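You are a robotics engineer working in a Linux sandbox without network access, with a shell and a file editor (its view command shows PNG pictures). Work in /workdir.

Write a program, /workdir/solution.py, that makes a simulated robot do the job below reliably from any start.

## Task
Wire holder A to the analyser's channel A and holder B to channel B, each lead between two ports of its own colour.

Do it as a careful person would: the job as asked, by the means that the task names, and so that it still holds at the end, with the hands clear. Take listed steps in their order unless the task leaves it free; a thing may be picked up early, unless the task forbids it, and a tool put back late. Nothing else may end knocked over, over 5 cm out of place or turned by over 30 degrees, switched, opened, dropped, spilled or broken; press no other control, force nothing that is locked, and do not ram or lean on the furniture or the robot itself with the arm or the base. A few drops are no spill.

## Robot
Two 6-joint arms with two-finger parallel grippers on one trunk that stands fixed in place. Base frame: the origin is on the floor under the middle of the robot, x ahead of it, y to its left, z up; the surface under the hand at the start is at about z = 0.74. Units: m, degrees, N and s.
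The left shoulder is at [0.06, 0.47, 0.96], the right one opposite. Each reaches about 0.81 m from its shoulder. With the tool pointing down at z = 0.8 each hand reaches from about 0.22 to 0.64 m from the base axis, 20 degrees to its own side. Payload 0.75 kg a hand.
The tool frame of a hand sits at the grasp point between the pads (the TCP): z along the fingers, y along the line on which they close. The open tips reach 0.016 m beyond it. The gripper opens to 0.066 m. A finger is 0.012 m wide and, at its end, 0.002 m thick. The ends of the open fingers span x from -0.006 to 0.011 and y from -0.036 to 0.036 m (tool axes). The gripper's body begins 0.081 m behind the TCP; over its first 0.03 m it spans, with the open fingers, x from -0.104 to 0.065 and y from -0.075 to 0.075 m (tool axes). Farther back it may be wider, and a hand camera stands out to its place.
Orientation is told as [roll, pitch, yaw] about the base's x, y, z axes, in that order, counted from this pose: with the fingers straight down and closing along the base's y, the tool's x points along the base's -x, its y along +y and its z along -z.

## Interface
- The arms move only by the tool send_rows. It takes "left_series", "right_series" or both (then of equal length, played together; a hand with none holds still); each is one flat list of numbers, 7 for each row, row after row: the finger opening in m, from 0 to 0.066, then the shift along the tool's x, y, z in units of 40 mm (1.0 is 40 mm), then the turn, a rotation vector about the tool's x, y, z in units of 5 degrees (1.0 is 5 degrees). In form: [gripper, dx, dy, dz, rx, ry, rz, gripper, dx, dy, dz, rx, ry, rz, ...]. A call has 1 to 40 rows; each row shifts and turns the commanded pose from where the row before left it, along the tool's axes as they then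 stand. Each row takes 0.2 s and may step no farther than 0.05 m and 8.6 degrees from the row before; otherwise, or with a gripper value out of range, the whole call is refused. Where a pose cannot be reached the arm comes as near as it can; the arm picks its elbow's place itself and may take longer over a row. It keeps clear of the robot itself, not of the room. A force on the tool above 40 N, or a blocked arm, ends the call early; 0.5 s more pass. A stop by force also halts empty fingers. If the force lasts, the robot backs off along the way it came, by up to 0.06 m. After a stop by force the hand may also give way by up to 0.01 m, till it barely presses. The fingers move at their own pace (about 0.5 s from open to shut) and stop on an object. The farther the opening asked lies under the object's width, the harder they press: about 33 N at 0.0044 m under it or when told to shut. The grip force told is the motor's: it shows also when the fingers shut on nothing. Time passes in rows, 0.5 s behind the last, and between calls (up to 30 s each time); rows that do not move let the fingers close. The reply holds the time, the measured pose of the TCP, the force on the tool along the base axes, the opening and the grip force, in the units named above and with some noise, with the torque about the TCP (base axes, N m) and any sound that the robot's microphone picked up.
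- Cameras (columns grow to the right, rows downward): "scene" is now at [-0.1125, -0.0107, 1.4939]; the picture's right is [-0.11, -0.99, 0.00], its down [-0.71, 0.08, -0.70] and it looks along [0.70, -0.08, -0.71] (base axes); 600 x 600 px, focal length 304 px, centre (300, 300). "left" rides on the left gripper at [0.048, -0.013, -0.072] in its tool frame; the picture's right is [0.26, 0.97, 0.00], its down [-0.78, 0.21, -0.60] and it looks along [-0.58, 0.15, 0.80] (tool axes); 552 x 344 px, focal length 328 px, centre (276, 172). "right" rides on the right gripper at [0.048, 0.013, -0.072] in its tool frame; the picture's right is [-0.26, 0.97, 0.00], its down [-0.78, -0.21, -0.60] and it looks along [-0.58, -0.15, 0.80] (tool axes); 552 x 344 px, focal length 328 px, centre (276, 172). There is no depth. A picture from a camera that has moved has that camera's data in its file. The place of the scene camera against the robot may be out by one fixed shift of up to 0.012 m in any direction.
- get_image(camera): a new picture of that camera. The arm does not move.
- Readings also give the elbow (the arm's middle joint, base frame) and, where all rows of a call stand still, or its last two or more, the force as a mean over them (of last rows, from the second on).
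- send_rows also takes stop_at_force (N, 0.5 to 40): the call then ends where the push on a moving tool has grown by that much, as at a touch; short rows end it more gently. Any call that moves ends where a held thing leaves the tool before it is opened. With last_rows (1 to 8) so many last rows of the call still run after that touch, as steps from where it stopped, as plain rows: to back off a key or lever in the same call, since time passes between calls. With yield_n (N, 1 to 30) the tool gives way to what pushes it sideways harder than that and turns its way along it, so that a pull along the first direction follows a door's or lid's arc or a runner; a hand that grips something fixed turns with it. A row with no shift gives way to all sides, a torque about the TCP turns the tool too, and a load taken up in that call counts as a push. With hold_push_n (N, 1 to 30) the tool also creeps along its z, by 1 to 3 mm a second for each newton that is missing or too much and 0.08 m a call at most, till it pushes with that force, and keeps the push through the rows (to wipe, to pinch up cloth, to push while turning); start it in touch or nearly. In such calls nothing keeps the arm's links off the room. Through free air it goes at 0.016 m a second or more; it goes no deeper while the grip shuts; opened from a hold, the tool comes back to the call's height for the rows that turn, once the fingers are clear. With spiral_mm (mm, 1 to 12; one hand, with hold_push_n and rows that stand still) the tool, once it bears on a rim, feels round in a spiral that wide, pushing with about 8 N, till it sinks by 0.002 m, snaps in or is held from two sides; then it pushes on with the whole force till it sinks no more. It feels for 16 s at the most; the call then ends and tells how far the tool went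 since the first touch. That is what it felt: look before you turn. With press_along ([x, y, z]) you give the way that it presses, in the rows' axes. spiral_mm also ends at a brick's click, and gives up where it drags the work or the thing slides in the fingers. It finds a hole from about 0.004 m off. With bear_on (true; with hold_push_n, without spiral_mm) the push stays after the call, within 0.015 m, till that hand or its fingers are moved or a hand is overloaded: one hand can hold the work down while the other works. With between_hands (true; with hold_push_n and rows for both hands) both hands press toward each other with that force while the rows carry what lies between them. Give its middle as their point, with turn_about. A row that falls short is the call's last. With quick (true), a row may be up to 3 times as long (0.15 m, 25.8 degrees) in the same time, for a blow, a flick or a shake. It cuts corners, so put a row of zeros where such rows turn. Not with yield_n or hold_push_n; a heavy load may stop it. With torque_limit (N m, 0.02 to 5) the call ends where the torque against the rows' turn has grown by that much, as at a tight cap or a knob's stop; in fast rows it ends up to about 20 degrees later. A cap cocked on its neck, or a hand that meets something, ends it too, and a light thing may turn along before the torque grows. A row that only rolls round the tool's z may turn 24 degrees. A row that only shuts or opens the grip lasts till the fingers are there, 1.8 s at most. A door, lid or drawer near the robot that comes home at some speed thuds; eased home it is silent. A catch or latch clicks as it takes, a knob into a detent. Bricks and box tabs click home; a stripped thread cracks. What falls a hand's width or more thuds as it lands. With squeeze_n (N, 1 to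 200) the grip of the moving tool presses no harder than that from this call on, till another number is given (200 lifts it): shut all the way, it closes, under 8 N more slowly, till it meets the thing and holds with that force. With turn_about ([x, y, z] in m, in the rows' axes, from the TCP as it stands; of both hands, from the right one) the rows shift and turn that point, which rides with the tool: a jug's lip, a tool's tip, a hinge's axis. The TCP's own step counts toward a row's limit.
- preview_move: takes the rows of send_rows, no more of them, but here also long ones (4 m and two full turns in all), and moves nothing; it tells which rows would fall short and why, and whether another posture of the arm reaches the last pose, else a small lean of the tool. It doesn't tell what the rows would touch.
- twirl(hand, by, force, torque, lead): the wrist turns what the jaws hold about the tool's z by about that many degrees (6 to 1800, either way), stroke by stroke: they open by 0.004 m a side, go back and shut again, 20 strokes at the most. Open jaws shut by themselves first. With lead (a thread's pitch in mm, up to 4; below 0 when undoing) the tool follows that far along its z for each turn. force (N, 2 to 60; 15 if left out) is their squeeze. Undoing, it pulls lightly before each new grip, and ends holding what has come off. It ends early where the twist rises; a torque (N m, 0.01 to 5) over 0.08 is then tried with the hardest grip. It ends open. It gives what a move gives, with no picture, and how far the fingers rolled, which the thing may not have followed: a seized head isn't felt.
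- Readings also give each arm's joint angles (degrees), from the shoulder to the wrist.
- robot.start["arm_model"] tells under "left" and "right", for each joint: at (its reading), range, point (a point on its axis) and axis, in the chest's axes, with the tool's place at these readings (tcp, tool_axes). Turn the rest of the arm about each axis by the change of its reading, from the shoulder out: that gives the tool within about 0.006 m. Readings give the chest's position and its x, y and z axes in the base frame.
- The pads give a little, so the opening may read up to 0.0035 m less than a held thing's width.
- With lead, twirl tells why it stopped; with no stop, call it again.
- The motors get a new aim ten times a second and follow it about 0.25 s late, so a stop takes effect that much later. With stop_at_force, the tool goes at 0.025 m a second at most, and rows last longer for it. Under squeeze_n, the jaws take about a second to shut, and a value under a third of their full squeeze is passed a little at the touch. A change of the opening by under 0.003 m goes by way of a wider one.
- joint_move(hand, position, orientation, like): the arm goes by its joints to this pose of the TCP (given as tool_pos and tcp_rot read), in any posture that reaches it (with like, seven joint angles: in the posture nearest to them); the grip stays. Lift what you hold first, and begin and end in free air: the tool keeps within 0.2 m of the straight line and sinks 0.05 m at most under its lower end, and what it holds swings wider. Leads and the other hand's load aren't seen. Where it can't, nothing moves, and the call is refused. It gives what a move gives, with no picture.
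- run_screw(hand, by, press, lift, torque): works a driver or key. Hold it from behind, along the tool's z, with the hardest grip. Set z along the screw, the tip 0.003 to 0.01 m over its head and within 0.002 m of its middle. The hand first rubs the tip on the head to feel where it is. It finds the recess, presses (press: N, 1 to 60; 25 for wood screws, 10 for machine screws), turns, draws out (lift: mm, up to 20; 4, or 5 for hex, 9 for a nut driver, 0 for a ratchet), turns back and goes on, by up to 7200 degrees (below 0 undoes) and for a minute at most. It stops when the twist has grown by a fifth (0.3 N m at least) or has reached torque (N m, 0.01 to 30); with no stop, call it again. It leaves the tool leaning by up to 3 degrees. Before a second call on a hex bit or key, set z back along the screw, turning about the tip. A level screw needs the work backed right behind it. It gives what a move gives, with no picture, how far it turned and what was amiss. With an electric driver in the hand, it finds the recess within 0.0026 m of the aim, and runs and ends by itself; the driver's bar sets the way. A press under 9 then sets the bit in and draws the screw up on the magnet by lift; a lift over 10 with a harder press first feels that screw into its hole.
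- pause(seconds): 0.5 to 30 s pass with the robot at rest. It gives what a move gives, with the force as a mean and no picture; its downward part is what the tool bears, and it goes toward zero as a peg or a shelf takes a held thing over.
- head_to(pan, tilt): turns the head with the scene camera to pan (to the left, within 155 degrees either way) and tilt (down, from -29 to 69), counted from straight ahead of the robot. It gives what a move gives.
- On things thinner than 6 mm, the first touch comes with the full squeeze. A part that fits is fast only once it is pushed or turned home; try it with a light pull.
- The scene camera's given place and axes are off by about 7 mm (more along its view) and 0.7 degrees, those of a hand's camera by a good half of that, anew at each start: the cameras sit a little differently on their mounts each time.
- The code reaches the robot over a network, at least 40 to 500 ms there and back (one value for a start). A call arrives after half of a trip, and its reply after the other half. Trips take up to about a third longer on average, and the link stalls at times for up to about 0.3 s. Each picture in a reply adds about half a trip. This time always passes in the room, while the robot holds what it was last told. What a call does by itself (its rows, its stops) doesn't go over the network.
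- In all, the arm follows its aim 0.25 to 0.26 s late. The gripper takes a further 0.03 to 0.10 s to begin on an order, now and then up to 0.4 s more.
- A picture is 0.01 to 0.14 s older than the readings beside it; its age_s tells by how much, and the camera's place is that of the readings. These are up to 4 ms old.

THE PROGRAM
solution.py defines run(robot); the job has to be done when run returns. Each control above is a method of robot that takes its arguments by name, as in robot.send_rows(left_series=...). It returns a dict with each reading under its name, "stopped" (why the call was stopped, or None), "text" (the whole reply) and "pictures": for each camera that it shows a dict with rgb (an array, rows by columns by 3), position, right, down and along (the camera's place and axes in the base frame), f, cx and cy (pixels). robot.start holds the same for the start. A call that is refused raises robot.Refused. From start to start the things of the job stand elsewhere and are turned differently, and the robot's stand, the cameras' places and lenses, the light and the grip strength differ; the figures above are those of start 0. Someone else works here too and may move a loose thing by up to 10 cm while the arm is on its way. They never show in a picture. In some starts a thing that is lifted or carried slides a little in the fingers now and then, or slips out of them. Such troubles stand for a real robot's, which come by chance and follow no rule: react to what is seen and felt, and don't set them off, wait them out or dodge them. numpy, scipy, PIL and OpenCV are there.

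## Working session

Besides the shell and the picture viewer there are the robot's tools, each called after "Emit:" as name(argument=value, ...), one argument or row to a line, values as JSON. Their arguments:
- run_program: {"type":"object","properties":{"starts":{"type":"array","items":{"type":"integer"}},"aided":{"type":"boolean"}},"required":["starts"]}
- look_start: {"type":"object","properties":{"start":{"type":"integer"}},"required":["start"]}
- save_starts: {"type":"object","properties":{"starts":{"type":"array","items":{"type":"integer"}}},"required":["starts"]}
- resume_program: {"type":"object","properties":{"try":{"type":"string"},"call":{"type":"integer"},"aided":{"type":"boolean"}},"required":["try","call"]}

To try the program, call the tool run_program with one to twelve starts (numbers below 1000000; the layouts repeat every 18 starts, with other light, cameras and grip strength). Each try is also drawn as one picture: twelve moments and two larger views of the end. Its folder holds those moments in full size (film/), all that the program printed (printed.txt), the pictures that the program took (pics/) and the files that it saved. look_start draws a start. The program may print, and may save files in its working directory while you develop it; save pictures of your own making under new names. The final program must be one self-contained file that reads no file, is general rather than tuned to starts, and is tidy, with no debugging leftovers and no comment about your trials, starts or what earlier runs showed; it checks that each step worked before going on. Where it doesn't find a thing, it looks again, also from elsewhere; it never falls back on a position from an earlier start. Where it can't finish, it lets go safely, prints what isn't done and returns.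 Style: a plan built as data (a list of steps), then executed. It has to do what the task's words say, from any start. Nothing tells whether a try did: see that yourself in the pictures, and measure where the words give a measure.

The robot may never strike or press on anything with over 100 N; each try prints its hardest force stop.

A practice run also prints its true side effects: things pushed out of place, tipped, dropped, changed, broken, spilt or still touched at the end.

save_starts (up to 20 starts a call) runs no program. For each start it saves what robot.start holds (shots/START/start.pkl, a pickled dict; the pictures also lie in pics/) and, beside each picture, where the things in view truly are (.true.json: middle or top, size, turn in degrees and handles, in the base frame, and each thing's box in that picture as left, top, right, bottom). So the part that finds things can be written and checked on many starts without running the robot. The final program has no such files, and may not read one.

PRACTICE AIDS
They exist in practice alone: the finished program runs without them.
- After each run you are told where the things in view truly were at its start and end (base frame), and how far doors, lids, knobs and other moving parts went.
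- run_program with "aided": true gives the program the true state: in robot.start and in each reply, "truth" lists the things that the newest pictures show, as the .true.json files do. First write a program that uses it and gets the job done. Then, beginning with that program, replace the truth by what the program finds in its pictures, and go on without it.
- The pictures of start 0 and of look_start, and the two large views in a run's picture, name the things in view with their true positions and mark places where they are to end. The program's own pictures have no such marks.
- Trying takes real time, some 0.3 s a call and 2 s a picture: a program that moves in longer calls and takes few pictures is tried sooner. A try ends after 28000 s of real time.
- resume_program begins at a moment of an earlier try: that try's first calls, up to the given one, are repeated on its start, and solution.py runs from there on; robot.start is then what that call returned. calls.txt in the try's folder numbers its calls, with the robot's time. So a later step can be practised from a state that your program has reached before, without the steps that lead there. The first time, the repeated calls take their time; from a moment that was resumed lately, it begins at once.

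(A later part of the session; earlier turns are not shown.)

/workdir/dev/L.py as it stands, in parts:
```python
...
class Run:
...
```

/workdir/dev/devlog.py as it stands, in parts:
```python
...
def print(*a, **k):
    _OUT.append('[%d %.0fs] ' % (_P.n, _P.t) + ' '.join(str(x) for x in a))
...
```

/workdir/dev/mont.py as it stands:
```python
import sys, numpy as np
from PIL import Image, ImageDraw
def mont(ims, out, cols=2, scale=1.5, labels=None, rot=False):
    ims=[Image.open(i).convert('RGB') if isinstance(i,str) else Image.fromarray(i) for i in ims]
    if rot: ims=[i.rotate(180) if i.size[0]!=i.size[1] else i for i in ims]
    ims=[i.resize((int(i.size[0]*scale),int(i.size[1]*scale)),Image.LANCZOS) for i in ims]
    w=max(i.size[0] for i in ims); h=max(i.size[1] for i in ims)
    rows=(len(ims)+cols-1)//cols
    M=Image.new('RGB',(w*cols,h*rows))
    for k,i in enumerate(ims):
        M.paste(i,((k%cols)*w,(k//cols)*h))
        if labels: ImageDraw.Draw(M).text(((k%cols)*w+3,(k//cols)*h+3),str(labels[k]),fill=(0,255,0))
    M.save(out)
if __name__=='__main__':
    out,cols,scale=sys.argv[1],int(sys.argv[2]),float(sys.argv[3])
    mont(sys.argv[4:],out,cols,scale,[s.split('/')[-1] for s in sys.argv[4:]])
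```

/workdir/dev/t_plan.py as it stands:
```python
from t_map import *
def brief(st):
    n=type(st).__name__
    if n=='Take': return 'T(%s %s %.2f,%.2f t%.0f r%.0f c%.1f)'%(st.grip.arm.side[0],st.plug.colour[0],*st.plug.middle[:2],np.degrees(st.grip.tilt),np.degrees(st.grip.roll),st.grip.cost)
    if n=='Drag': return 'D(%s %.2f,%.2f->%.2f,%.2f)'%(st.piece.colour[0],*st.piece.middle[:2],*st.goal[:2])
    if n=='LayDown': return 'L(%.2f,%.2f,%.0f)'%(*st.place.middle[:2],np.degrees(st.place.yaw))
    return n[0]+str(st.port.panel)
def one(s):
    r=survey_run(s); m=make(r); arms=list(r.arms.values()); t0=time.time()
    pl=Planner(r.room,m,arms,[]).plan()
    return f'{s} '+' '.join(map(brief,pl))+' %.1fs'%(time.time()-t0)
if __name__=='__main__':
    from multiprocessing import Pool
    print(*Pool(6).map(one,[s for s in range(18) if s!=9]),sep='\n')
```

Emit:
run_program(
  starts=[221,300,301,302,303,304,305,306,307,308],
)

```text
start 221: the program ran to its end; ended at 996 s after 761 calls; force stops 0; side effects: none; picture: runs/019_start221/film.png
truly, at the start (base frame, m): red lead middle [0.32, 0.055, 0.743]; red plug middle [0.324, 0.221, 0.746], turned 114.0 degrees; red plug middle [0.316, -0.112, 0.746], turned 158.0 degrees; black lead middle [0.454, 0.158, 0.743]; black plug middle [0.437, 0.321, 0.746], turned 2.0 degrees; black plug middle [0.481, -0.005, 0.746], turned 169.0 degrees; yellow lead middle [0.45, 0.146, 0.744]; yellow plug middle [0.501, 0.303, 0.746], turned 168.0 degrees; yellow plug middle [0.395, -0.01, 0.746], turned -18.0 degrees; red lead middle [0.373, -0.433, 0.743]; red plug middle [0.367, -0.266, 0.746], turned 171.0 degrees; red plug middle [0.379, -0.6, 0.746], turned 159.0 degrees; black lead middle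 [0.442, -0.443, 0.743]; black plug middle [0.43, -0.276, 0.746], turned 133.0 degrees; black plug middle [0.453, -0.61, 0.746], turned -178.0 degrees; yellow lead middle [0.365, -0.295, 0.745]
truly, at the end (base frame, m): red lead middle [0.425, 0.08, 0.769]; red plug middle [0.498, 0.18, 0.785], turned -92.0 degrees; black lead middle [0.428, 0.045, 0.767]; black plug middle [0.499, 0.14, 0.785], turned -89.0 degrees; yellow lead middle [0.429, 0.005, 0.769]; yellow plug middle [0.497, 0.1, 0.785], turned -93.0 degrees; red lead middle [0.431, -0.302, 0.77]; red plug middle [0.499, -0.4, 0.785], turned 100.0 degrees; black lead middle [0.448, -0.343, 0.768]; black plug middle [0.499, -0.44, 0.785], turned -96.0 degrees; yellow lead middle [0.43, -0.367, 0.778]; yellow plug middle [0.498, -0.48, 0.785], turned -90.0 degrees; sealed battery carton middle [0.44, 0.532, 0.8], turned 0.0 degrees; sealed battery carton middle [0.44, 0.588, 0.8], turned 0.0 degrees; carton comb middle [0.44, 0.56, 0.755], turned -90.0 degrees; yellow shelf tray right inner wall middle [0.44, 0.68, 0.741], turned to -0.0 degrees (shut 90.0, open 0.0)
truly, parts that move: yellow shelf tray right inner wall turns from 90 (shut) to 0 (open) degrees: -0 at the start, -0 to -0 on the way, -0 at the end
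[761 996s] Both holders are wired.

start 300: the program ran to its end; ended at 1149 s after 858 calls; force stops 2, the hardest at 40 N; side effects: none; picture: runs/019_start300/film.png
truly, at the start (base frame, m): red lead middle [0.265, 0.182, 0.743]; red plug middle [0.267, 0.348, 0.746], turned 115.0 degrees; red plug middle [0.264, 0.014, 0.746], turned 159.0 degrees; black lead middle [0.332, 0.2, 0.743]; black plug middle [0.329, 0.367, 0.746], turned 130.0 degrees; black plug middle [0.335, 0.033, 0.746], turned 179.0 degrees; yellow lead middle [0.41, 0.198, 0.743]; yellow plug middle [0.427, 0.363, 0.746], turned 159.0 degrees; yellow plug middle [0.393, 0.033, 0.746], turned 136.0 degrees; red lead middle [0.32, -0.336, 0.743]; red plug middle [0.329, -0.169, 0.746], turned 114.0 degrees; red plug middle [0.311, -0.503, 0.746], turned 156.0 degrees; black lead middle [0.365, -0.224, 0.743]; black plug middle [0.383, -0.058, 0.746], turned 124.0 degrees; black plug middle [0.346, -0.39, 0.746], turned 162.0 degrees; yellow lead middle [0.228, -0.198, 0.743]
truly, at the end (base frame, m): red lead middle [0.372, 0.18, 0.774]; red plug middle [0.449, 0.28, 0.785], turned -90.0 degrees; red plug middle [0.448, 0.075, 0.785], turned -92.0 degrees; black lead middle [0.375, 0.143, 0.778]; black plug middle [0.449, 0.24, 0.785], turned -92.0 degrees; black plug middle [0.449, 0.035, 0.785], turned -87.0 degrees; yellow lead middle [0.376, 0.104, 0.773]; yellow plug middle [0.448, 0.2, 0.785], turned 88.0 degrees; yellow plug middle [0.448, -0.005, 0.785], turned -89.0 degrees; red lead middle [0.409, -0.336, 0.771]; red plug middle [0.45, -0.348, 0.759], turned -115.0 degrees; red plug middle [0.449, -0.3, 0.785], turned 68.0 degrees; black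 lead middle [0.379, -0.238, 0.77]; black plug middle [0.449, -0.135, 0.785], turned 96.0 degrees; black plug middle [0.448, -0.34, 0.785], turned 94.0 degrees; yellow lead middle [0.377, -0.273, 0.774]
[858 1149s] Not done: no plug is home in the red port of channel B.

start 301: the program ran to its end; ended at 844 s after 687 calls; force stops 0; side effects: none; picture: runs/019_start301/film.png
truly, at the start (base frame, m): red lead middle [0.328, 0.15, 0.743]; red plug middle [0.33, 0.317, 0.746], turned 115.0 degrees; red plug middle [0.326, -0.017, 0.746], turned 159.0 degrees; black lead middle [0.389, 0.072, 0.743]; black plug middle [0.365, 0.237, 0.746], turned 141.0 degrees; black plug middle [0.414, -0.094, 0.746], turned -173.0 degrees; yellow lead middle [0.457, 0.16, 0.743]; yellow plug middle [0.44, 0.325, 0.746], turned 170.0 degrees; yellow plug middle [0.474, -0.005, 0.746], turned 147.0 degrees; red lead middle [0.287, -0.314, 0.744]; red plug middle [0.332, -0.154, 0.746], turned 50.0 degrees; red plug middle [0.27, -0.482, 0.746], turned 166.0 degrees; black lead middle [0.481, -0.364, 0.743]; black plug middle [0.449, -0.2, 0.746], turned 140.0 degrees; yellow lead middle [0.282, -0.242, 0.743]; yellow plug middle [0.272, -0.076, 0.746], turned 168.0 degrees
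truly, at the end (base frame, m): red lead middle [0.422, 0.13, 0.775]; red plug middle [0.498, 0.23, 0.785], turned -92.0 degrees; red plug middle [0.499, 0.025, 0.785], turned -94.0 degrees; black lead middle [0.423, 0.088, 0.774]; black plug middle [0.499, 0.19, 0.785], turned -67.0 degrees; yellow lead middle [0.426, 0.054, 0.772]; yellow plug middle [0.498, 0.15, 0.785], turned 92.0 degrees; red lead middle [0.426, -0.255, 0.777]; black lead middle [0.425, -0.286, 0.77]; black plug middle [0.499, -0.39, 0.785], turned 91.0 degrees; yellow lead middle [0.424, -0.322, 0.774]; yellow plug middle [0.498, -0.43, 0.785], turned -90.0 degrees; sealed battery carton middle [0.44, 0.582, 0.8], turned 0.0 degrees; sealed battery carton middle [0.44, 0.638, 0.8], turned 0.0 degrees; carton comb middle [0.44, 0.61, 0.755], turned -90.0 degrees; yellow shelf tray right inner wall middle [0.44, 0.73, 0.741], turned to -0.0 degrees (shut 90.0, open 0.0)
truly, parts that move: yellow shelf tray right inner wall turns from 90 (shut) to 0 (open) degrees: -0 at the start, -0 to -0 on the way, -0 at the end
[687 844s] Both holders are wired.

start 302: the program ran to its end; ended at 1064 s after 711 calls; force stops 0; side effects: none; picture: runs/019_start302/film.png
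truly, at the start (base frame, m): red lead middle [0.264, 0.191, 0.743]; red plug middle [0.26, 0.358, 0.746], turned 117.0 degrees; red plug middle [0.268, 0.024, 0.746], turned 161.0 degrees; black lead middle [0.316, 0.158, 0.743]; black plug middle [0.304, 0.324, 0.746], turned 133.0 degrees; black plug middle [0.327, -0.009, 0.746], turned -178.0 degrees; yellow lead middle [0.363, 0.229, 0.743]; yellow plug middle [0.376, 0.394, 0.746], turned 160.0 degrees; yellow plug middle [0.35, 0.063, 0.746], turned 137.0 degrees; red lead middle [0.415, -0.266, 0.743]; red plug middle [0.406, -0.1, 0.746], turned 119.0 degrees; red plug middle [0.423, -0.433, 0.746], turned 162.0 degrees; black lead middle [0.299, -0.254, 0.743]; black plug middle [0.29, -0.087, 0.746], turned 178.0 degrees; black plug middle [0.297, -0.42, 0.746], turned 4.0 degrees; yellow lead middle [0.322, -0.359, 0.743]
truly, at the end (base frame, m): red lead middle [0.373, 0.181, 0.773]; red plug middle [0.448, 0.28, 0.785], turned 88.0 degrees; red plug middle [0.449, 0.075, 0.785], turned -92.0 degrees; black lead middle [0.373, 0.141, 0.776]; black plug middle [0.449, 0.24, 0.785], turned -93.0 degrees; yellow lead middle [0.374, 0.103, 0.772]; yellow plug middle [0.447, 0.2, 0.785], turned 91.0 degrees; red lead middle [0.397, -0.206, 0.767]; black lead middle [0.379, -0.238, 0.771]; yellow lead middle [0.387, -0.282, 0.771]; sealed battery carton middle [0.39, 0.632, 0.8], turned 0.0 degrees; sealed battery carton middle [0.39, 0.688, 0.8], turned 0.0 degrees; carton comb middle [0.39, 0.66, 0.755], turned -90.0 degrees
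[711 1064s] Both holders are wired.

start 303: the program ran to its end; ended at 977 s after 744 calls; force stops 0; side effects: none; picture: runs/019_start303/film.png
truly, at the start (base frame, m): red lead middle [0.245, 0.105, 0.743]; red plug middle [0.232, 0.271, 0.746], turned 120.0 degrees; red plug middle [0.258, -0.062, 0.746], turned 164.0 degrees; black lead middle [0.346, 0.058, 0.743]; black plug middle [0.312, 0.221, 0.746], turned 144.0 degrees; black plug middle [0.38, -0.106, 0.746], turned -180.0 degrees; yellow lead middle [0.409, 0.134, 0.743]; yellow plug middle [0.407, 0.3, 0.746], turned 165.0 degrees; yellow plug middle [0.411, -0.032, 0.746], turned 142.0 degrees; red lead middle [0.375, -0.446, 0.743]; red plug middle [0.314, -0.291, 0.746], turned 142.0 degrees; red plug middle [0.436, -0.602, 0.746], turned -179.0 degrees; black lead middle [0.337, -0.324, 0.743]; black plug middle [0.307, -0.159, 0.746], turned 151.0 degrees; black plug middle [0.36, -0.489, 0.746], turned 14.0 degrees; yellow lead middle [0.362, -0.512, 0.745]
truly, at the end (base frame, m): red lead middle [0.372, 0.081, 0.774]; red plug middle [0.448, 0.18, 0.785], turned -87.0 degrees; red plug middle [0.449, -0.025, 0.785], turned -89.0 degrees; black lead middle [0.372, 0.04, 0.776]; black plug middle [0.448, 0.14, 0.785], turned 90.0 degrees; black plug middle [0.448, -0.065, 0.785], turned 85.0 degrees; yellow lead middle [0.377, 0.005, 0.772]; yellow plug middle [0.448, 0.1, 0.785], turned -91.0 degrees; yellow plug middle [0.448, -0.105, 0.785], turned -90.0 degrees; red lead middle [0.393, -0.301, 0.766]; red plug middle [0.449, -0.195, 0.785], turned 90.0 degrees; red plug middle [0.449, -0.4, 0.785], turned -41.0 degrees; black lead middle [0.382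, -0.331, 0.771]; black plug middle [0.449, -0.235, 0.785], turned -90.0 degrees; black plug middle [0.449, -0.44, 0.785], turned -85.0 degrees; yellow lead middle [0.38, -0.373, 0.771]
[744 977s] Both holders are wired.

start 304: the program ran to its end; ended at 1490 s after 1173 calls; force stops 1, the hardest at 40 N; side effects: none; picture: runs/019_start304/film.png
truly, at the start (base frame, m): red lead middle [0.392, 0.167, 0.743]; red plug middle [0.402, 0.334, 0.746], turned 112.0 degrees; red plug middle [0.382, 0.0, 0.746], turned 156.0 degrees; black lead middle [0.475, 0.02, 0.743]; black plug middle [0.433, 0.181, 0.746], turned 88.0 degrees; black plug middle [0.517, -0.142, 0.746], turned -167.0 degrees; yellow lead middle [0.467, 0.076, 0.744]; yellow plug middle [0.489, 0.24, 0.746], turned -7.0 degrees; yellow plug middle [0.453, -0.09, 0.746], turned 177.0 degrees; red lead middle [0.384, -0.282, 0.743]; red plug middle [0.386, -0.115, 0.746], turned 115.0 degrees; red plug middle [0.382, -0.449, 0.746], turned 159.0 degrees; black lead middle [0.505, -0.389, 0.743]; black plug middle [0.503, -0.222, 0.746], turned 130.0 degrees; yellow lead middle [0.342, -0.436, 0.743]; yellow plug middle [0.337, -0.27, 0.746], turned 166.0 degrees
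truly, at the end (base frame, m): red lead middle [0.474, 0.082, 0.772]; red plug middle [0.549, 0.18, 0.785], turned 88.0 degrees; red plug middle [0.548, -0.025, 0.785], turned 91.0 degrees; black lead middle [0.473, 0.04, 0.776]; black plug middle [0.548, 0.14, 0.785], turned -88.0 degrees; black plug middle [0.549, -0.065, 0.785], turned -89.0 degrees; yellow lead middle [0.476, 0.01, 0.774]; yellow plug middle [0.547, 0.1, 0.785], turned -92.0 degrees; yellow plug middle [0.546, -0.105, 0.785], turned -91.0 degrees; red lead middle [0.473, -0.295, 0.774]; red plug middle [0.549, -0.195, 0.785], turned -88.0 degrees; red plug middle [0.548, -0.4, 0.785], turned 90.0 degrees; black lead middle [0.495, -0.341, 0.766]; black plug middle [0.549, -0.235, 0.785], turned 91.0 degrees; black plug middle [0.547, -0.44, 0.785], turned -88.0 degrees; yellow lead middle [0.474, -0.375, 0.772]
[1173 1490s] Both holders are wired.

start 305: the program ran to its end; ended at 1150 s after 911 calls; force stops 0; side effects: none; picture: runs/019_start305/film.png
truly, at the start (base frame, m): red lead middle [0.272, 0.133, 0.743]; red plug middle [0.278, 0.3, 0.746], turned 114.0 degrees; red plug middle [0.267, -0.034, 0.746], turned 158.0 degrees; black lead middle [0.375, 0.204, 0.743]; black plug middle [0.327, 0.364, 0.746], turned 159.0 degrees; black plug middle [0.424, 0.044, 0.746], turned -164.0 degrees; yellow lead middle [0.408, 0.122, 0.744]; yellow plug middle [0.416, 0.288, 0.746], turned 123.0 degrees; yellow plug middle [0.431, -0.044, 0.746], turned 178.0 degrees; red lead middle [0.406, -0.382, 0.743]; red plug middle [0.425, -0.216, 0.746], turned 109.0 degrees; red plug middle [0.387, -0.548, 0.746], turned 153.0 degrees; black lead middle [0.346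, -0.295, 0.743]; black plug middle [0.363, -0.129, 0.746], turned 123.0 degrees; black plug middle [0.328, -0.461, 0.746], turned 172.0 degrees; yellow lead middle [0.274, -0.299, 0.743]
truly, at the end (base frame, m): red lead middle [0.371, 0.177, 0.769]; red plug middle [0.449, 0.075, 0.785], turned -93.0 degrees; black lead middle [0.4, 0.121, 0.778]; black plug middle [0.449, 0.035, 0.785], turned 94.0 degrees; yellow lead middle [0.376, 0.1, 0.765]; yellow plug middle [0.448, -0.005, 0.785], turned -91.0 degrees; red lead middle [0.387, -0.205, 0.772]; red plug middle [0.449, -0.095, 0.785], turned 90.0 degrees; black lead middle [0.384, -0.238, 0.773]; black plug middle [0.449, -0.135, 0.785], turned 91.0 degrees; yellow lead middle [0.375, -0.276, 0.773]; yellow plug middle [0.448, -0.175, 0.785], turned -90.0 degrees; sealed battery carton middle [0.39, 0.632, 0.8], turned 0.0 degrees; sealed battery carton middle [0.39, 0.688, 0.8], turned 0.0 degrees; carton comb middle [0.39, 0.66, 0.755], turned -90.0 degrees
[911 1150s] Both holders are wired.

start 306: the program ran to its end; ended at 854 s after 679 calls; force stops 0; side effects: none; picture: runs/019_start306/film.png
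truly, at the start (base frame, m): red lead middle [0.338, 0.228, 0.743]; red plug middle [0.364, 0.393, 0.746], turned 29.0 degrees; red plug middle [0.323, 0.061, 0.746], turned 166.0 degrees; black lead middle [0.331, 0.06, 0.743]; black plug middle [0.354, 0.226, 0.746], turned 154.0 degrees; black plug middle [0.297, -0.103, 0.746], turned 166.0 degrees; yellow lead middle [0.416, 0.162, 0.743]; yellow plug middle [0.403, 0.328, 0.746], turned 169.0 degrees; yellow plug middle [0.43, -0.003, 0.746], turned 146.0 degrees; red lead middle [0.44, -0.247, 0.743]; red plug middle [0.414, -0.082, 0.746], turned 131.0 degrees; red plug middle [0.467, -0.412, 0.746], turned 32.0 degrees; black lead middle [0.468, -0.38, 0.743]; black plug middle [0.437, -0.213, 0.746], turned 21.0 degrees; black plug middle [0.536, -0.532, 0.746], turned -166.0 degrees; yellow lead middle [0.328, -0.339, 0.743]
truly, at the end (base frame, m): red lead middle [0.423, 0.131, 0.775]; red plug middle [0.499, 0.23, 0.785], turned -91.0 degrees; red plug middle [0.499, 0.025, 0.785], turned -88.0 degrees; black lead middle [0.426, 0.088, 0.774]; black plug middle [0.498, 0.19, 0.785], turned -93.0 degrees; black plug middle [0.498, -0.015, 0.785], turned -89.0 degrees; yellow lead middle [0.425, 0.053, 0.771]; yellow plug middle [0.498, 0.15, 0.785], turned 90.0 degrees; red lead middle [0.425, -0.245, 0.769]; red plug middle [0.499, -0.145, 0.785], turned -84.0 degrees; red plug middle [0.498, -0.35, 0.785], turned -90.0 degrees; black lead middle [0.423, -0.289, 0.77]; black plug middle [0.499, -0.185, 0.785], turned -89.0 degrees; black plug middle [0.499, -0.39, 0.785], turned 89.0 degrees; yellow lead middle [0.423, -0.327, 0.775]; yellow plug middle [0.497, -0.225, 0.785], turned -91.0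 degrees
[679 854s] Both holders are wired.

start 307: the program ran to its end; ended at 1216 s after 792 calls; force stops 0; side effects: none; picture: runs/019_start307/film.png
truly, at the start (base frame, m): red lead middle [0.278, 0.086, 0.743]; red plug middle [0.288, 0.252, 0.746], turned 112.0 degrees; red plug middle [0.267, -0.081, 0.746], turned 156.0 degrees; black lead middle [0.414, 0.073, 0.743]; black plug middle [0.398, 0.239, 0.746], turned 82.0 degrees; black plug middle [0.436, -0.093, 0.746], turned -178.0 degrees; yellow lead middle [0.48, 0.208, 0.743]; yellow plug middle [0.521, 0.368, 0.746], turned 150.0 degrees; yellow plug middle [0.439, 0.047, 0.746], turned 82.0 degrees; red lead middle [0.468, -0.233, 0.743]; red plug middle [0.479, -0.066, 0.746], turned 112.0 degrees; red plug middle [0.457, -0.4, 0.746], turned 156.0 degrees; black lead middle [0.394, -0.275, 0.743]; black plug middle [0.376, -0.109, 0.746], turned 135.0 degrees; black plug middle [0.412, -0.441, 0.746], turned -176.0 degrees; yellow lead middle [0.333, -0.331, 0.743]
truly, at the end (base frame, m): red lead middle [0.424, 0.129, 0.772]; red plug middle [0.498, 0.23, 0.785], turned 91.0 degrees; red plug middle [0.499, 0.025, 0.785], turned 91.0 degrees; black lead middle [0.423, 0.091, 0.775]; black plug middle [0.498, 0.19, 0.785], turned -90.0 degrees; black plug middle [0.499, -0.015, 0.785], turned -90.0 degrees; yellow lead middle [0.426, 0.055, 0.769]; yellow plug middle [0.497, 0.15, 0.785], turned -92.0 degrees; yellow plug middle [0.498, -0.055, 0.785], turned -91.0 degrees; red lead middle [0.424, -0.245, 0.771]; red plug middle [0.498, -0.145, 0.785], turned 92.0 degrees; red plug middle [0.499, -0.35, 0.785], turned 92.0 degrees; black lead middle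 [0.423, -0.284, 0.774]; black plug middle [0.498, -0.185, 0.785], turned 92.0 degrees; black plug middle [0.499, -0.39, 0.785], turned -89.0 degrees; yellow lead middle [0.424, -0.325, 0.775]
[792 1215s] Both holders are wired.

start 308: the program ran to its end; ended at 865 s after 683 calls; force stops 0; side effects: none; picture: runs/019_start308/film.png
truly, at the start (base frame, m): red lead middle [0.331, 0.062, 0.743]; red plug middle [0.316, 0.228, 0.746], turned 121.0 degrees; red plug middle [0.347, -0.104, 0.746], turned 165.0 degrees; black lead middle [0.42, 0.085, 0.743]; black plug middle [0.437, 0.251, 0.746], turned 123.0 degrees; black plug middle [0.403, -0.081, 0.746], turned 172.0 degrees; yellow lead middle [0.497, 0.014, 0.743]; yellow plug middle [0.517, 0.179, 0.746], turned 158.0 degrees; yellow plug middle [0.478, -0.151, 0.746], turned 135.0 degrees; red lead middle [0.381, -0.373, 0.743]; red plug middle [0.334, -0.213, 0.746], turned 134.0 degrees; red plug middle [0.428, -0.534, 0.746], turned 175.0 degrees; black lead middle [0.475, -0.406, 0.743]; black plug middle [0.484, -0.239, 0.746], turned 128.0 degrees; black plug middle [0.466, -0.572, 0.746], turned 165.0 degrees; yellow lead middle [0.435, -0.502, 0.743]
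truly, at the end (base frame, m): red lead middle [0.473, 0.03, 0.775]; red plug middle [0.549, 0.13, 0.785], turned 88.0 degrees; red plug middle [0.549, -0.075, 0.785], turned -88.0 degrees; black lead middle [0.474, -0.009, 0.775]; black plug middle [0.549, 0.09, 0.785], turned -90.0 degrees; black plug middle [0.549, -0.115, 0.785], turned -89.0 degrees; yellow lead middle [0.474, -0.048, 0.773]; yellow plug middle [0.548, 0.05, 0.785], turned -89.0 degrees; yellow plug middle [0.547, -0.155, 0.785], turned -90.0 degrees; red lead middle [0.472, -0.345, 0.773]; red plug middle [0.548, -0.245, 0.785], turned -87.0 degrees; red plug middle [0.548, -0.45, 0.785], turned -89.0 degrees; black lead middle [0.482, -0.389, 0.766]; black plug middle [0.549, -0.285, 0.785], turned -92.0 degrees; black plug middle [0.549, -0.49, 0.785], turned -76.0 degrees; yellow lead middle [0.489, -0.429, 0.768]
[683 865s] Both holders are wired.
```

```bash
cd /workdir/dev; python3 summ.py $(ls ../runs | grep '^019'); grep -h " cal " ../runs/019_*/out.txt; tail -42 ../runs/019_start300/out.txt | cut -c1-220
```

```text
== 019_start221 [761 996s] Both holders are wired. | share min 0.55 max along 3.4 across 4.5 pitch 4.5 | pinch err [3.  2.5 3.6]
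    3 [0,0,0]  2 [0,2,0]  1 [1,2,1]  0 [2,1,1]
   [327 436s] Planning anew: the red plug is not free to be gripped.
== 019_start300 [858 1149s] Not done: no plug is home in the red port of cha | share min 0.69 max along 2.5 across 3.4 pitch 3.9 | pinch err [2.6 3.  2.5]
    1 [None,None,None]
   [224 311s]    pushed False snap depth 13.4 [-0.2 -1.5] roll -10 F [-24.  10.   6.]
   [250 338s]    pushed False snap depth 12.7 [-0.3 -0.8] roll -10 F [-6.  7.  1.]
   [252 340s] Planning anew: the left arm was stopped on its way: stopped in row 7 (left hand): the force on the tool passed its limi
   call 250 stopped in row 1 (left hand): the force on the tool passed its limit at 40 N (the readings 
   call 252 stopped in row 7 (left hand): the force on the tool passed its limit at 40 N (the readings 
== 019_start301 [687 844s] Both holders are wired. | share min 0.67 max along 2.3 across 2.3 pitch 2.5 | pinch err [2.9 1.1 2.9]
    3 [1,1,0]  2 [1,0,1]  1 [1,0,0]  0 [1,1,1]
== 019_start302 [711 1064s] Both holders are wired. | share min 0.62 max along 3.0 across 2.4 pitch 3.2 | pinch err [2.8 3.9 2.5]
    3 [0,1,0]  2 [1,1,0]  1 [1,0,1]  0 [1,1,1]
== 019_start303 [744 977s] Both holders are wired. | share min 0.64 max along 1.9 across 1.7 pitch 1.3 | pinch err [2.9 3.2 6.5]
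    3 [1,1,2]  2 [1,1,1]  1 [1,1,0]  0 [2,2,0]
== 019_start304 [1173 1490s] Both holders are wired. | share min 0.60 max along 3.7 across 3.8 pitch 3.5 | pinch err [2.1 2.  2.6]
    0 [0,-1,None]  1 [2,None,2]  2 [0,1,0]  3 [1,2,0]  0 [1,0,None]  3 [1,3,1]  2 [0,1,0]  1 [2,0,2]  0 [0,1,1]
   [638 803s] Planning anew: the black plug is not where it was.
   [663 835s] Planning anew: the black plug is not where it was.
   [683 858s]   Drag(black [0.462 0.044] -> [0.343 0.127] l)
   [691 874s] Planning anew: the left arm was stopped on its way: stopped in row 11 (left hand): the force on the tool passed its lim
   [734 930s] Planning anew: the yellow plug is not free to be gripped.
   [759 960s] Planning anew: the yellow plug is not free to be gripped.
   [791 1003s] Planning anew: the fingers did not get hold of the black lead.
   [814 1029s]   Drag(black [ 0.464 -0.046] -> [ 0.377 -0.033] l)
   [868 1101s] Planning anew: the left arm finds no clear way.
   [869 1103s] Letting go: the left arm finds no clear way.
   [900 1149s] Planning anew: the yellow plug is not free to be gripped.
   [920 1172s]   Drag(yellow [0.426 0.053] -> [ 0.377 -0.015] l)
   [963 1229s] Planning anew: the yellow plug is not free to be gripped.
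   [988 1260s] Planning anew: the yellow plug is not free to be gripped.
   [1013 1292s] Planning anew: the yellow plug is not free to be gripped.
   [1033 1314s]   Drag(yellow [0.414 0.025] -> [ 0.41  -0.051] r)
   call 691 stopped in row 11 (left hand): the force on the tool passed its limit at 40 N (the reading : pop
stops so far: 1, the hardest at 40
== 019_start305 [911 1150s] Both holders are wired. | share min 0.79 max along 2.4 across 1.6 pitch 16.0 | pinch err [2.8 2.9 3.4]
    1 [1,None,0]  0 [2,2,1]  1 [1,1,0]  2 [0,0,-1]  3 [1,1,0]
   [768 973s] Planning anew: the black port of channel A cannot be reached with this grip.
   [839 1062s] Planning anew: the black plug is not where it was.
== 019_start306 [679 854s] Both holders are wired. | share min 0.69 max along 2.9 across 3.6 pitch 2.9 | pinch err [2.  1.6 2. ]
    3 [1,0,1]  2 [-1,-1,0]  1 [0,0,0]  0 [1,1,1]
== 019_start307 [792 1215s] Both holders are wired. | share min 0.69 max along 3.6 across 3.1 pitch 3.2 | pinch err [1.9 3.7 4.5]
    0 [1,1,1]  1 [1,1,1]  2 [0,0,-2]  3 [-1,0,-1]
== 019_start308 [683 865s] Both holders are wired. | share min 0.64 max along 2.7 across 1.3 pitch 1.4 | pinch err [2.3 1.5 1.1]
    3 [1,0,0]  2 [2,1,0]  1 [1,-1,2]  0 [0,0,-1]
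[40 58s] cal True [6, 5] of 11 moved [-32. -37. -36. -39.]
[96 141s] cal True [16, 13] of 29 moved [-33. -35. -37. -40.]
[19 28s] cal True [2, 2] of 4 moved [29. 28. 28. 27.]
[81 120s] cal True [12, 12] of 24 moved [27. 25. 24. 22.]
[34 48s] cal True [5, 4] of 9 moved [-12. -11. -10. -10.]
[93 131s] cal True [15, 13] of 28 moved [-13. -12. -11. -10.]
[34 55s] cal True [5, 4] of 9 moved [-18. -16. -17. -18.]
[96 159s] cal True [15, 14] of 29 moved [-17. -17. -18. -19.]
[34 50s] cal True [5, 4] of 9 moved [-9. -7. -6. -4.]
[90 133s] cal True [15, 12] of 27 moved [-8. -6. -5. -4.]
[37 52s] cal True [5, 5] of 10 moved [ 0.  0. -0. -0.]
[97 145s] cal True [14, 15] of 29 moved [1. 1. 0. 0.]
[31 42s] cal True [4, 4] of 8 moved [ -7.  -9. -10.  -9.]
[93 126s] cal True [14, 14] of 28 moved [ -6.  -7.  -9. -10.]
[37 51s] cal True [6, 4] of 10 moved [10.  9.  8.  7.]
[96 133s] cal True [16, 13] of 29 moved [10.  9.  8.  7.]
[37 63s] cal True [6, 4] of 10 moved [14. 12. 10.  7.]
[99 169s] cal True [16, 14] of 30 moved [12.  9.  6.  4.]
[37 52s] cal True [5, 5] of 10 moved [14. 14. 13. 12.]
[84 121s] cal True [11, 14] of 25 moved [13. 13. 12. 11.]
[460 621s]   Take(black [0.295 0.066] yaw-120 s0.98 l t18 r0 a-6 c0.4)
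[472 640s]    pinched [0.2941 0.067  0.746 ] w0.0108 t18 r0 err [ 1.1 -1.2 -0.8]
[473 641s]   Seat(1black)
[476 648s]    fit black 0.79 along -1.2 across -1.5 side -0.2 pitch -0.0
[490 662s]    pushed True snap depth 16.5 [-0.  -0.2] roll 0 F [-21.  10.   2.]
[513 691s] PLAN Take(red [ 0.328 -0.175] yaw86 s1.19 r t18 r8 a-6 c0.2) LayDown([ 0.285 -0.348] yaw90)
[513 691s]   Take(red [ 0.328 -0.175] yaw86 s1.19 r t18 r8 a-6 c0.2)
[525 712s]    pinched [ 0.3271 -0.174   0.746 ] w0.0108 t18 r8 err [0.6 1.1 1. ]
[526 714s]   LayDown([ 0.285 -0.348] yaw90)
[554 752s] PLAN Take(black [ 0.344 -0.39 ] yaw-100 s1.08 r t18 r0 a-6 c0.3) Seat(3black) Take(black [ 0.381 -0.065] yaw86 s1.14 r t18 r-8 a-6 c0.6) Seat(2black)
[554 752s]   Take(black [ 0.344 -0.39 ] yaw-100 s1.08 r t18 r0 a-6 c0.3)
[568 776s]    pinched [ 0.3451 -0.392   0.746 ] w0.0108 t18 r0 err [2.6 3.  0.3]
[569 777s]   Seat(3black)
[572 783s]    fit black 0.76 along -1.9 across -0.2 side -0.4 pitch -0.8
[588 799s]    pushed True snap depth 15.9 [-0.5 -0.2] roll -10 F [-16.  -1.  -4.]
[591 803s]   Take(black [ 0.381 -0.065] yaw86 s1.14 r t18 r-8 a-6 c0.6)
[603 820s]    pinched [ 0.3801 -0.072   0.746 ] w0.0105 t18 r-8 err [2.  1.7 1.1]
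[604 822s]   Seat(2black)
[607 827s]    fit black 0.79 along -1.3 across 0.1 side -0.3 pitch -0.0
[625 845s]    pushed True snap depth 17.2 [ 0.  -0.3] roll 0 F [-22.  -4.  -2.]
[648 873s] PLAN Take(yellow [ 0.222 -0.037] yaw92 s1.19 r t18 r21 a-8 c1.3) Seat(2yellow)
[648 873s]   Take(yellow [ 0.222 -0.037] yaw92 s1.19 r t18 r21 a-8 c1.3)
[662 897s]    pinched [ 0.2231 -0.036   0.746 ] w0.0107 t18 r21 err [1.1 1.  2.5]
[663 898s]   Seat(2yellow)
[666 904s]    fit yellow 0.81 along 0.3 across 0.1 side -0.2 pitch -0.3
[681 919s]    pushed True snap depth 13.9 [-0. -0.] roll 0 F [-16.  -4.  -1.]
[704 947s] PLAN Take(yellow [ 0.225 -0.364] yaw-90 s0.93 r t5 r-15 a-10 c3.2) Seat(3yellow)
[704 947s]   Take(yellow [ 0.225 -0.364] yaw-90 s0.93 r t5 r-15 a-10 c3.2)
[717 969s]    pinched [ 0.2251 -0.365   0.746 ] w0.0102 t11 r-15 err [ 0.3 -0.7  0.7]
[718 970s]   Seat(3yellow)
[721 976s]    fit yellow 0.69 along -2.5 across 2.3 side 0.3 pitch 1.0
[738 993s]    pushed True snap depth 10.7 [0.7 0.4] roll -10 F [-27.   0.   1.]
[761 1022s] PLAN Take(red [ 0.302 -0.51 ] yaw-114 s1.20 r t18 r0 a-8 c0.6) Seat(3red)
[761 1022s]   Take(red [ 0.302 -0.51 ] yaw-114 s1.20 r t18 r0 a-8 c0.6)
[774 1043s]    pinched [ 0.3011 -0.511   0.746 ] w0.0106 t18 r0 err [ 0.4 -0.2 -0.2]
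[775 1044s]   Seat(3red)
[778 1051s]    fit red 0.76 along -2.3 across 0.0 side -0.1 pitch -0.1
[793 1066s]    pushed True snap depth 16.3 [-0.3  0.3] roll -10 F [-15.  -2.   4.]
[816 1095s] PLAN
[836 1120s] PLAN
[856 1146s] PLAN
[858 1149s] Not done: no plug is home in the red port of channel B.
```

```bash
cd /workdir/dev; sed -n 1,60p ../runs/019_start300/out.txt | cut -c1-200 | head -48; cat v_pics.py t_replan.py; python3 -c "
from L import *
r=Run('019_start300'); print([n for n in sorted(r.pics) if n>490])"
```

```text
[19 28s] cal True [2, 2] of 4 moved [29. 28. 28. 27.]
[81 120s] cal True [12, 12] of 24 moved [27. 25. 24. 22.]
[101 148s] PLAN Take(black [0.333 0.033] yaw-92 s1.09 l t18 r0 a-6 c0.1) LayDown([0.302 0.079] yaw-90)
[101 148s]   Take(black [0.333 0.033] yaw-92 s1.09 l t18 r0 a-6 c0.1)
[115 170s]    pinched [0.3331 0.033  0.746 ] w0.0105 t18 r0 err [-0.9  1.8 -0.1]
[116 172s]   LayDown([0.302 0.079] yaw-90)
[147 212s] PLAN Take(yellow [0.426 0.358] yaw86 s1.17 l t11 r0 a-6 c0.3) Seat(0yellow) Take(yellow [0.391 0.032] yaw-96 s1.11 l t18 r15 a-6 c1.4) Seat(1yellow)
[147 212s]   Take(yellow [0.426 0.358] yaw86 s1.17 l t11 r0 a-6 c0.3)
[161 234s]    pinched [0.4261 0.36   0.746 ] w0.0109 t11 r-8 err [ 2.4 -0.1  1.2]
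[162 235s]   Seat(0yellow)
[165 241s]    fit yellow 0.88 along 0.6 across -0.5 side 0.1 pitch -3.9
[181 257s]    pushed True snap depth 15.4 [ 0.9 -0.9] roll 0 F [-22.   2.  -2.]
[184 261s]   Take(yellow [0.391 0.032] yaw-96 s1.11 l t18 r15 a-6 c1.4)
[196 280s]    pinched [0.3881 0.03   0.746 ] w0.0108 t11 r15 err [ 1.  -1.2  1.2]
[197 281s]   Seat(1yellow)
[200 287s]    fit yellow 0.81 along 0.3 across -3.4 side 0.1 pitch -1.4
[224 311s]    pushed False snap depth 13.4 [-0.2 -1.5] roll -10 F [-24.  10.   6.]
[229 317s]    fit yellow 0.83 along 0.2 across -0.3 side 0.0 pitch -0.7
[250 338s]    pushed False snap depth 12.7 [-0.3 -0.8] roll -10 F [-6.  7.  1.]
[252 340s] Planning anew: the left arm was stopped on its way: stopped in row 7 (left hand): the force on the tool passed its limit at 40 N (the readings are from after the stop); the commanded pose i
[252 340s]   LayDown([ 0.336 -0.028] yaw-90)
[263 358s]    gaps 1 [None, None, None]
[283 385s] PLAN Take(yellow [ 0.336 -0.027] yaw-84 s1.00 l t18 r0 a-8 c1.1) Seat(1yellow)
[283 385s]   Take(yellow [ 0.336 -0.027] yaw-84 s1.00 l t18 r0 a-8 c1.1)
[297 407s]    pinched [ 0.3351 -0.028   0.746 ] w0.0105 t18 r0 err [ 2.1  1.4 -0.2]
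[298 408s]   Seat(1yellow)
[301 414s]    fit yellow 0.90 along 1.4 across -2.3 side 0.2 pitch -1.9
[316 429s]    pushed True snap depth 15.8 [ 0.4 -1. ] roll -10 F [-19.   6.  -1.]
[339 458s] PLAN Take(red [0.262 0.014] yaw-92 s1.20 l t18 r0 a-6 c0.1) Seat(1red) Take(red [0.266 0.343] yaw88 s1.19 l t18 r0 a-6 c0.2) Seat(0red)
[339 458s]   Take(red [0.262 0.014] yaw-92 s1.20 l t18 r0 a-6 c0.1)
[351 479s]    pinched [0.2611 0.014  0.746 ] w0.0107 t18 r-8 err [ 0.5 -1.1  0. ]
[352 481s]   Seat(1red)
[355 486s]    fit red 0.74 along -0.8 across -0.3 side -0.2 pitch -0.5
[370 501s]    pushed True snap depth 14.7 [0.4 0.1] roll 0 F [-15.   4.  -1.]
[373 505s]   Take(red [0.266 0.343] yaw88 s1.19 l t18 r0 a-6 c0.2)
[384 523s]    pinched [0.2681 0.325  0.746 ] w0.0105 t18 r0 err [ 0.7 -0.4  0.2]
[385 524s]   Seat(0red)
[388 530s]    fit red 0.76 along 0.1 across -1.9 side -0.0 pitch 0.1
[403 546s]    pushed True snap depth 16.4 [ 1.1 -0.1] roll 10 F [-15.   6.   2.]
[426 574s] PLAN Take(black [0.328 0.363] yaw88 s1.18 l t18 r0 a-6 c0.1) Seat(0black) Take(black [0.295 0.066] yaw-120 s0.98 l t18 r0 a-6 c0.4) Seat(1black)
[426 574s]   Take(black [0.328 0.363] yaw88 s1.18 l t18 r0 a-6 c0.1)
[438 594s]    pinched [0.3291 0.365  0.746 ] w0.0106 t18 r0 err [ 2.3 -1.3  0.2]
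[439 596s]   Seat(0black)
[442 602s]    fit black 0.81 along -0.4 across 0.6 side -0.1 pitch -1.8
[457 617s]    pushed True snap depth 17.2 [ 0.4 -0.1] roll 0 F [-16.   3.  -1.]
[460 621s]   Take(black [0.295 0.066] yaw-120 s0.98 l t18 r0 a-6 c0.4)
[472 640s]    pinched [0.2941 0.067  0.746 ] w0.0108 t18 r0 err [ 1.1 -1.2 -0.8]
[473 641s]   Seat(1black)
from L import *
# usage: v_pics.py run out cols scale n1 n2 ...
r=Run(sys.argv[1]); ns=[]
for a in sys.argv[4:]:
    if '-' in a:
        lo,hi=map(int,a.split('-')); ns+=[n for n in r.pics if lo<=n<=hi]
    else: ns.append(int(a))
mont([r.view(n)[1].rgb for n in ns],'/tmp/a.png',int(sys.argv[2]),float(sys.argv[3]),ns,rot=True); print(ns)
from L import *
from t_plan import brief
def rebuild(r,n):
    kw=[kw for m,t,kw in r.notes if t=='plan' and m==n][0]; s=max(m for m,t,_ in r.notes if t=='survey' and m<n)
    r.view(max(r.pics)); room=Room(r.panels); room.plugged={Port(*p) for p in kw['plugged']}
    b=BenchMap(*room.bench())
    for k in r.pics:
        if s<k<=n:
            a,v=r.view(k); b.add(v,finger_mask(a,v)|room.mask(v))
    return room,b
def draw(b,room,leads,scale=1.2):
    im=np.zeros(b.steepness.shape+(3,),np.float32)+np.where(b.steepness>0,150,90)[...,None]
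    for s,c in zip(b.scores,[(220,0,0),(0,0,0),(240,220,0)]): im=im*(1-s[...,None])+s[...,None]*np.array(c)
    im=im.astype(np.uint8)
    for l in leads: cv2.polylines(im,[b.cell(l.cable).astype(np.int32)],False,(0,255,255),1)
    for p in ALL_PORTS: cv2.circle(im,tuple(int(x) for x in b.cell(room.place(p))),4,(0,200,0) if p in room.plugged else (255,255,255),-1)
    return cv2.resize(im[::-1,::-1],None,fx=scale,fy=scale)
if __name__=='__main__':
    r=Run(sys.argv[1]); ims=[]
    for n in map(int,sys.argv[2:]):
        room,b=rebuild(r,n); P=Planner(room,b,list(r.arms.values()),[]); options=[]; plugs=[]; F={c:find_leads(b,room,c) for c in COLOURS}; P.leads=[l for c in COLOURS for l in F[c][0]]
        for colour in COLOURS:
            leads,singles=F[colour]
            plugs+=singles+[e for l in leads for e in l.ends if isinstance(e,Plug)]
            print(colour,[('%.2f'%l.score,[e.middle[:2].round(2).tolist() if isinstance(e,Plug) else e.panel for e in l.ends]) for l in leads],[s.middle[:2].round(2).tolist() for s in singles])
            options+=[o for l in leads for o in P.for_lead(l,leads)]+[o for s in singles for o in P.for_single(s,leads)]
        for c,h,st in sorted(((c,P.harm(st,plugs),st) for c,st in options if st),key=lambda o:o[0]+o[1])[:7]:
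            print('  %.1f+%.0f'%(c,h),*[('L' if isinstance(s,LayDown) else brief(s)) for s in st])
        ims.append(draw(b,room,P.leads,0.9))
    Image.fromarray(np.vstack(ims)).save('/tmp/a.png')
[496, 499, 502, 507, 510, 513, 516, 537, 540, 543, 548, 551, 554, 559, 572, 594, 607, 631, 634, 637, 642, 645, 648, 653, 666, 687, 690, 693, 698, 701, 704, 709, 721, 744, 747, 750, 755, 758, 761, 766, 778, 799, 802, 805, 810, 813, 816, 819, 822, 825, 830, 833, 836, 839, 842, 845, 850, 853, 856]
```

View /workdir/runs/019_start300/film.png

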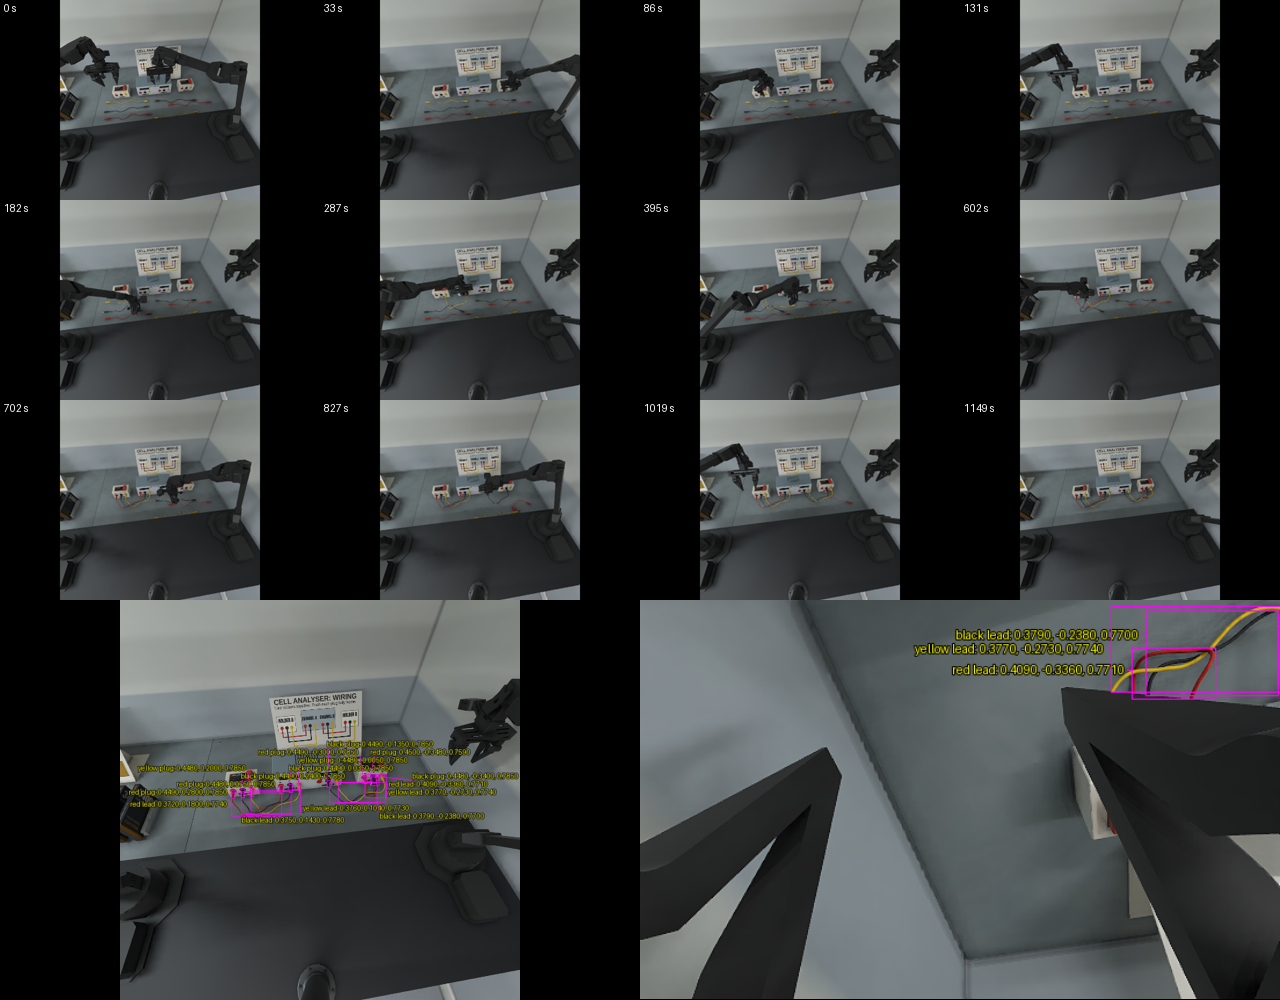

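```bash
cd /workdir/dev; rm -f /tmp/a.png; python3 v_pics.py 019_start300 4 0.8 510 513 548 551 645 648 701 704 758 761 778 799 802 805 839 842
```

```text
[510, 513, 548, 551, 645, 648, 701, 704, 758, 761, 778, 799, 802, 805, 839, 842]
```

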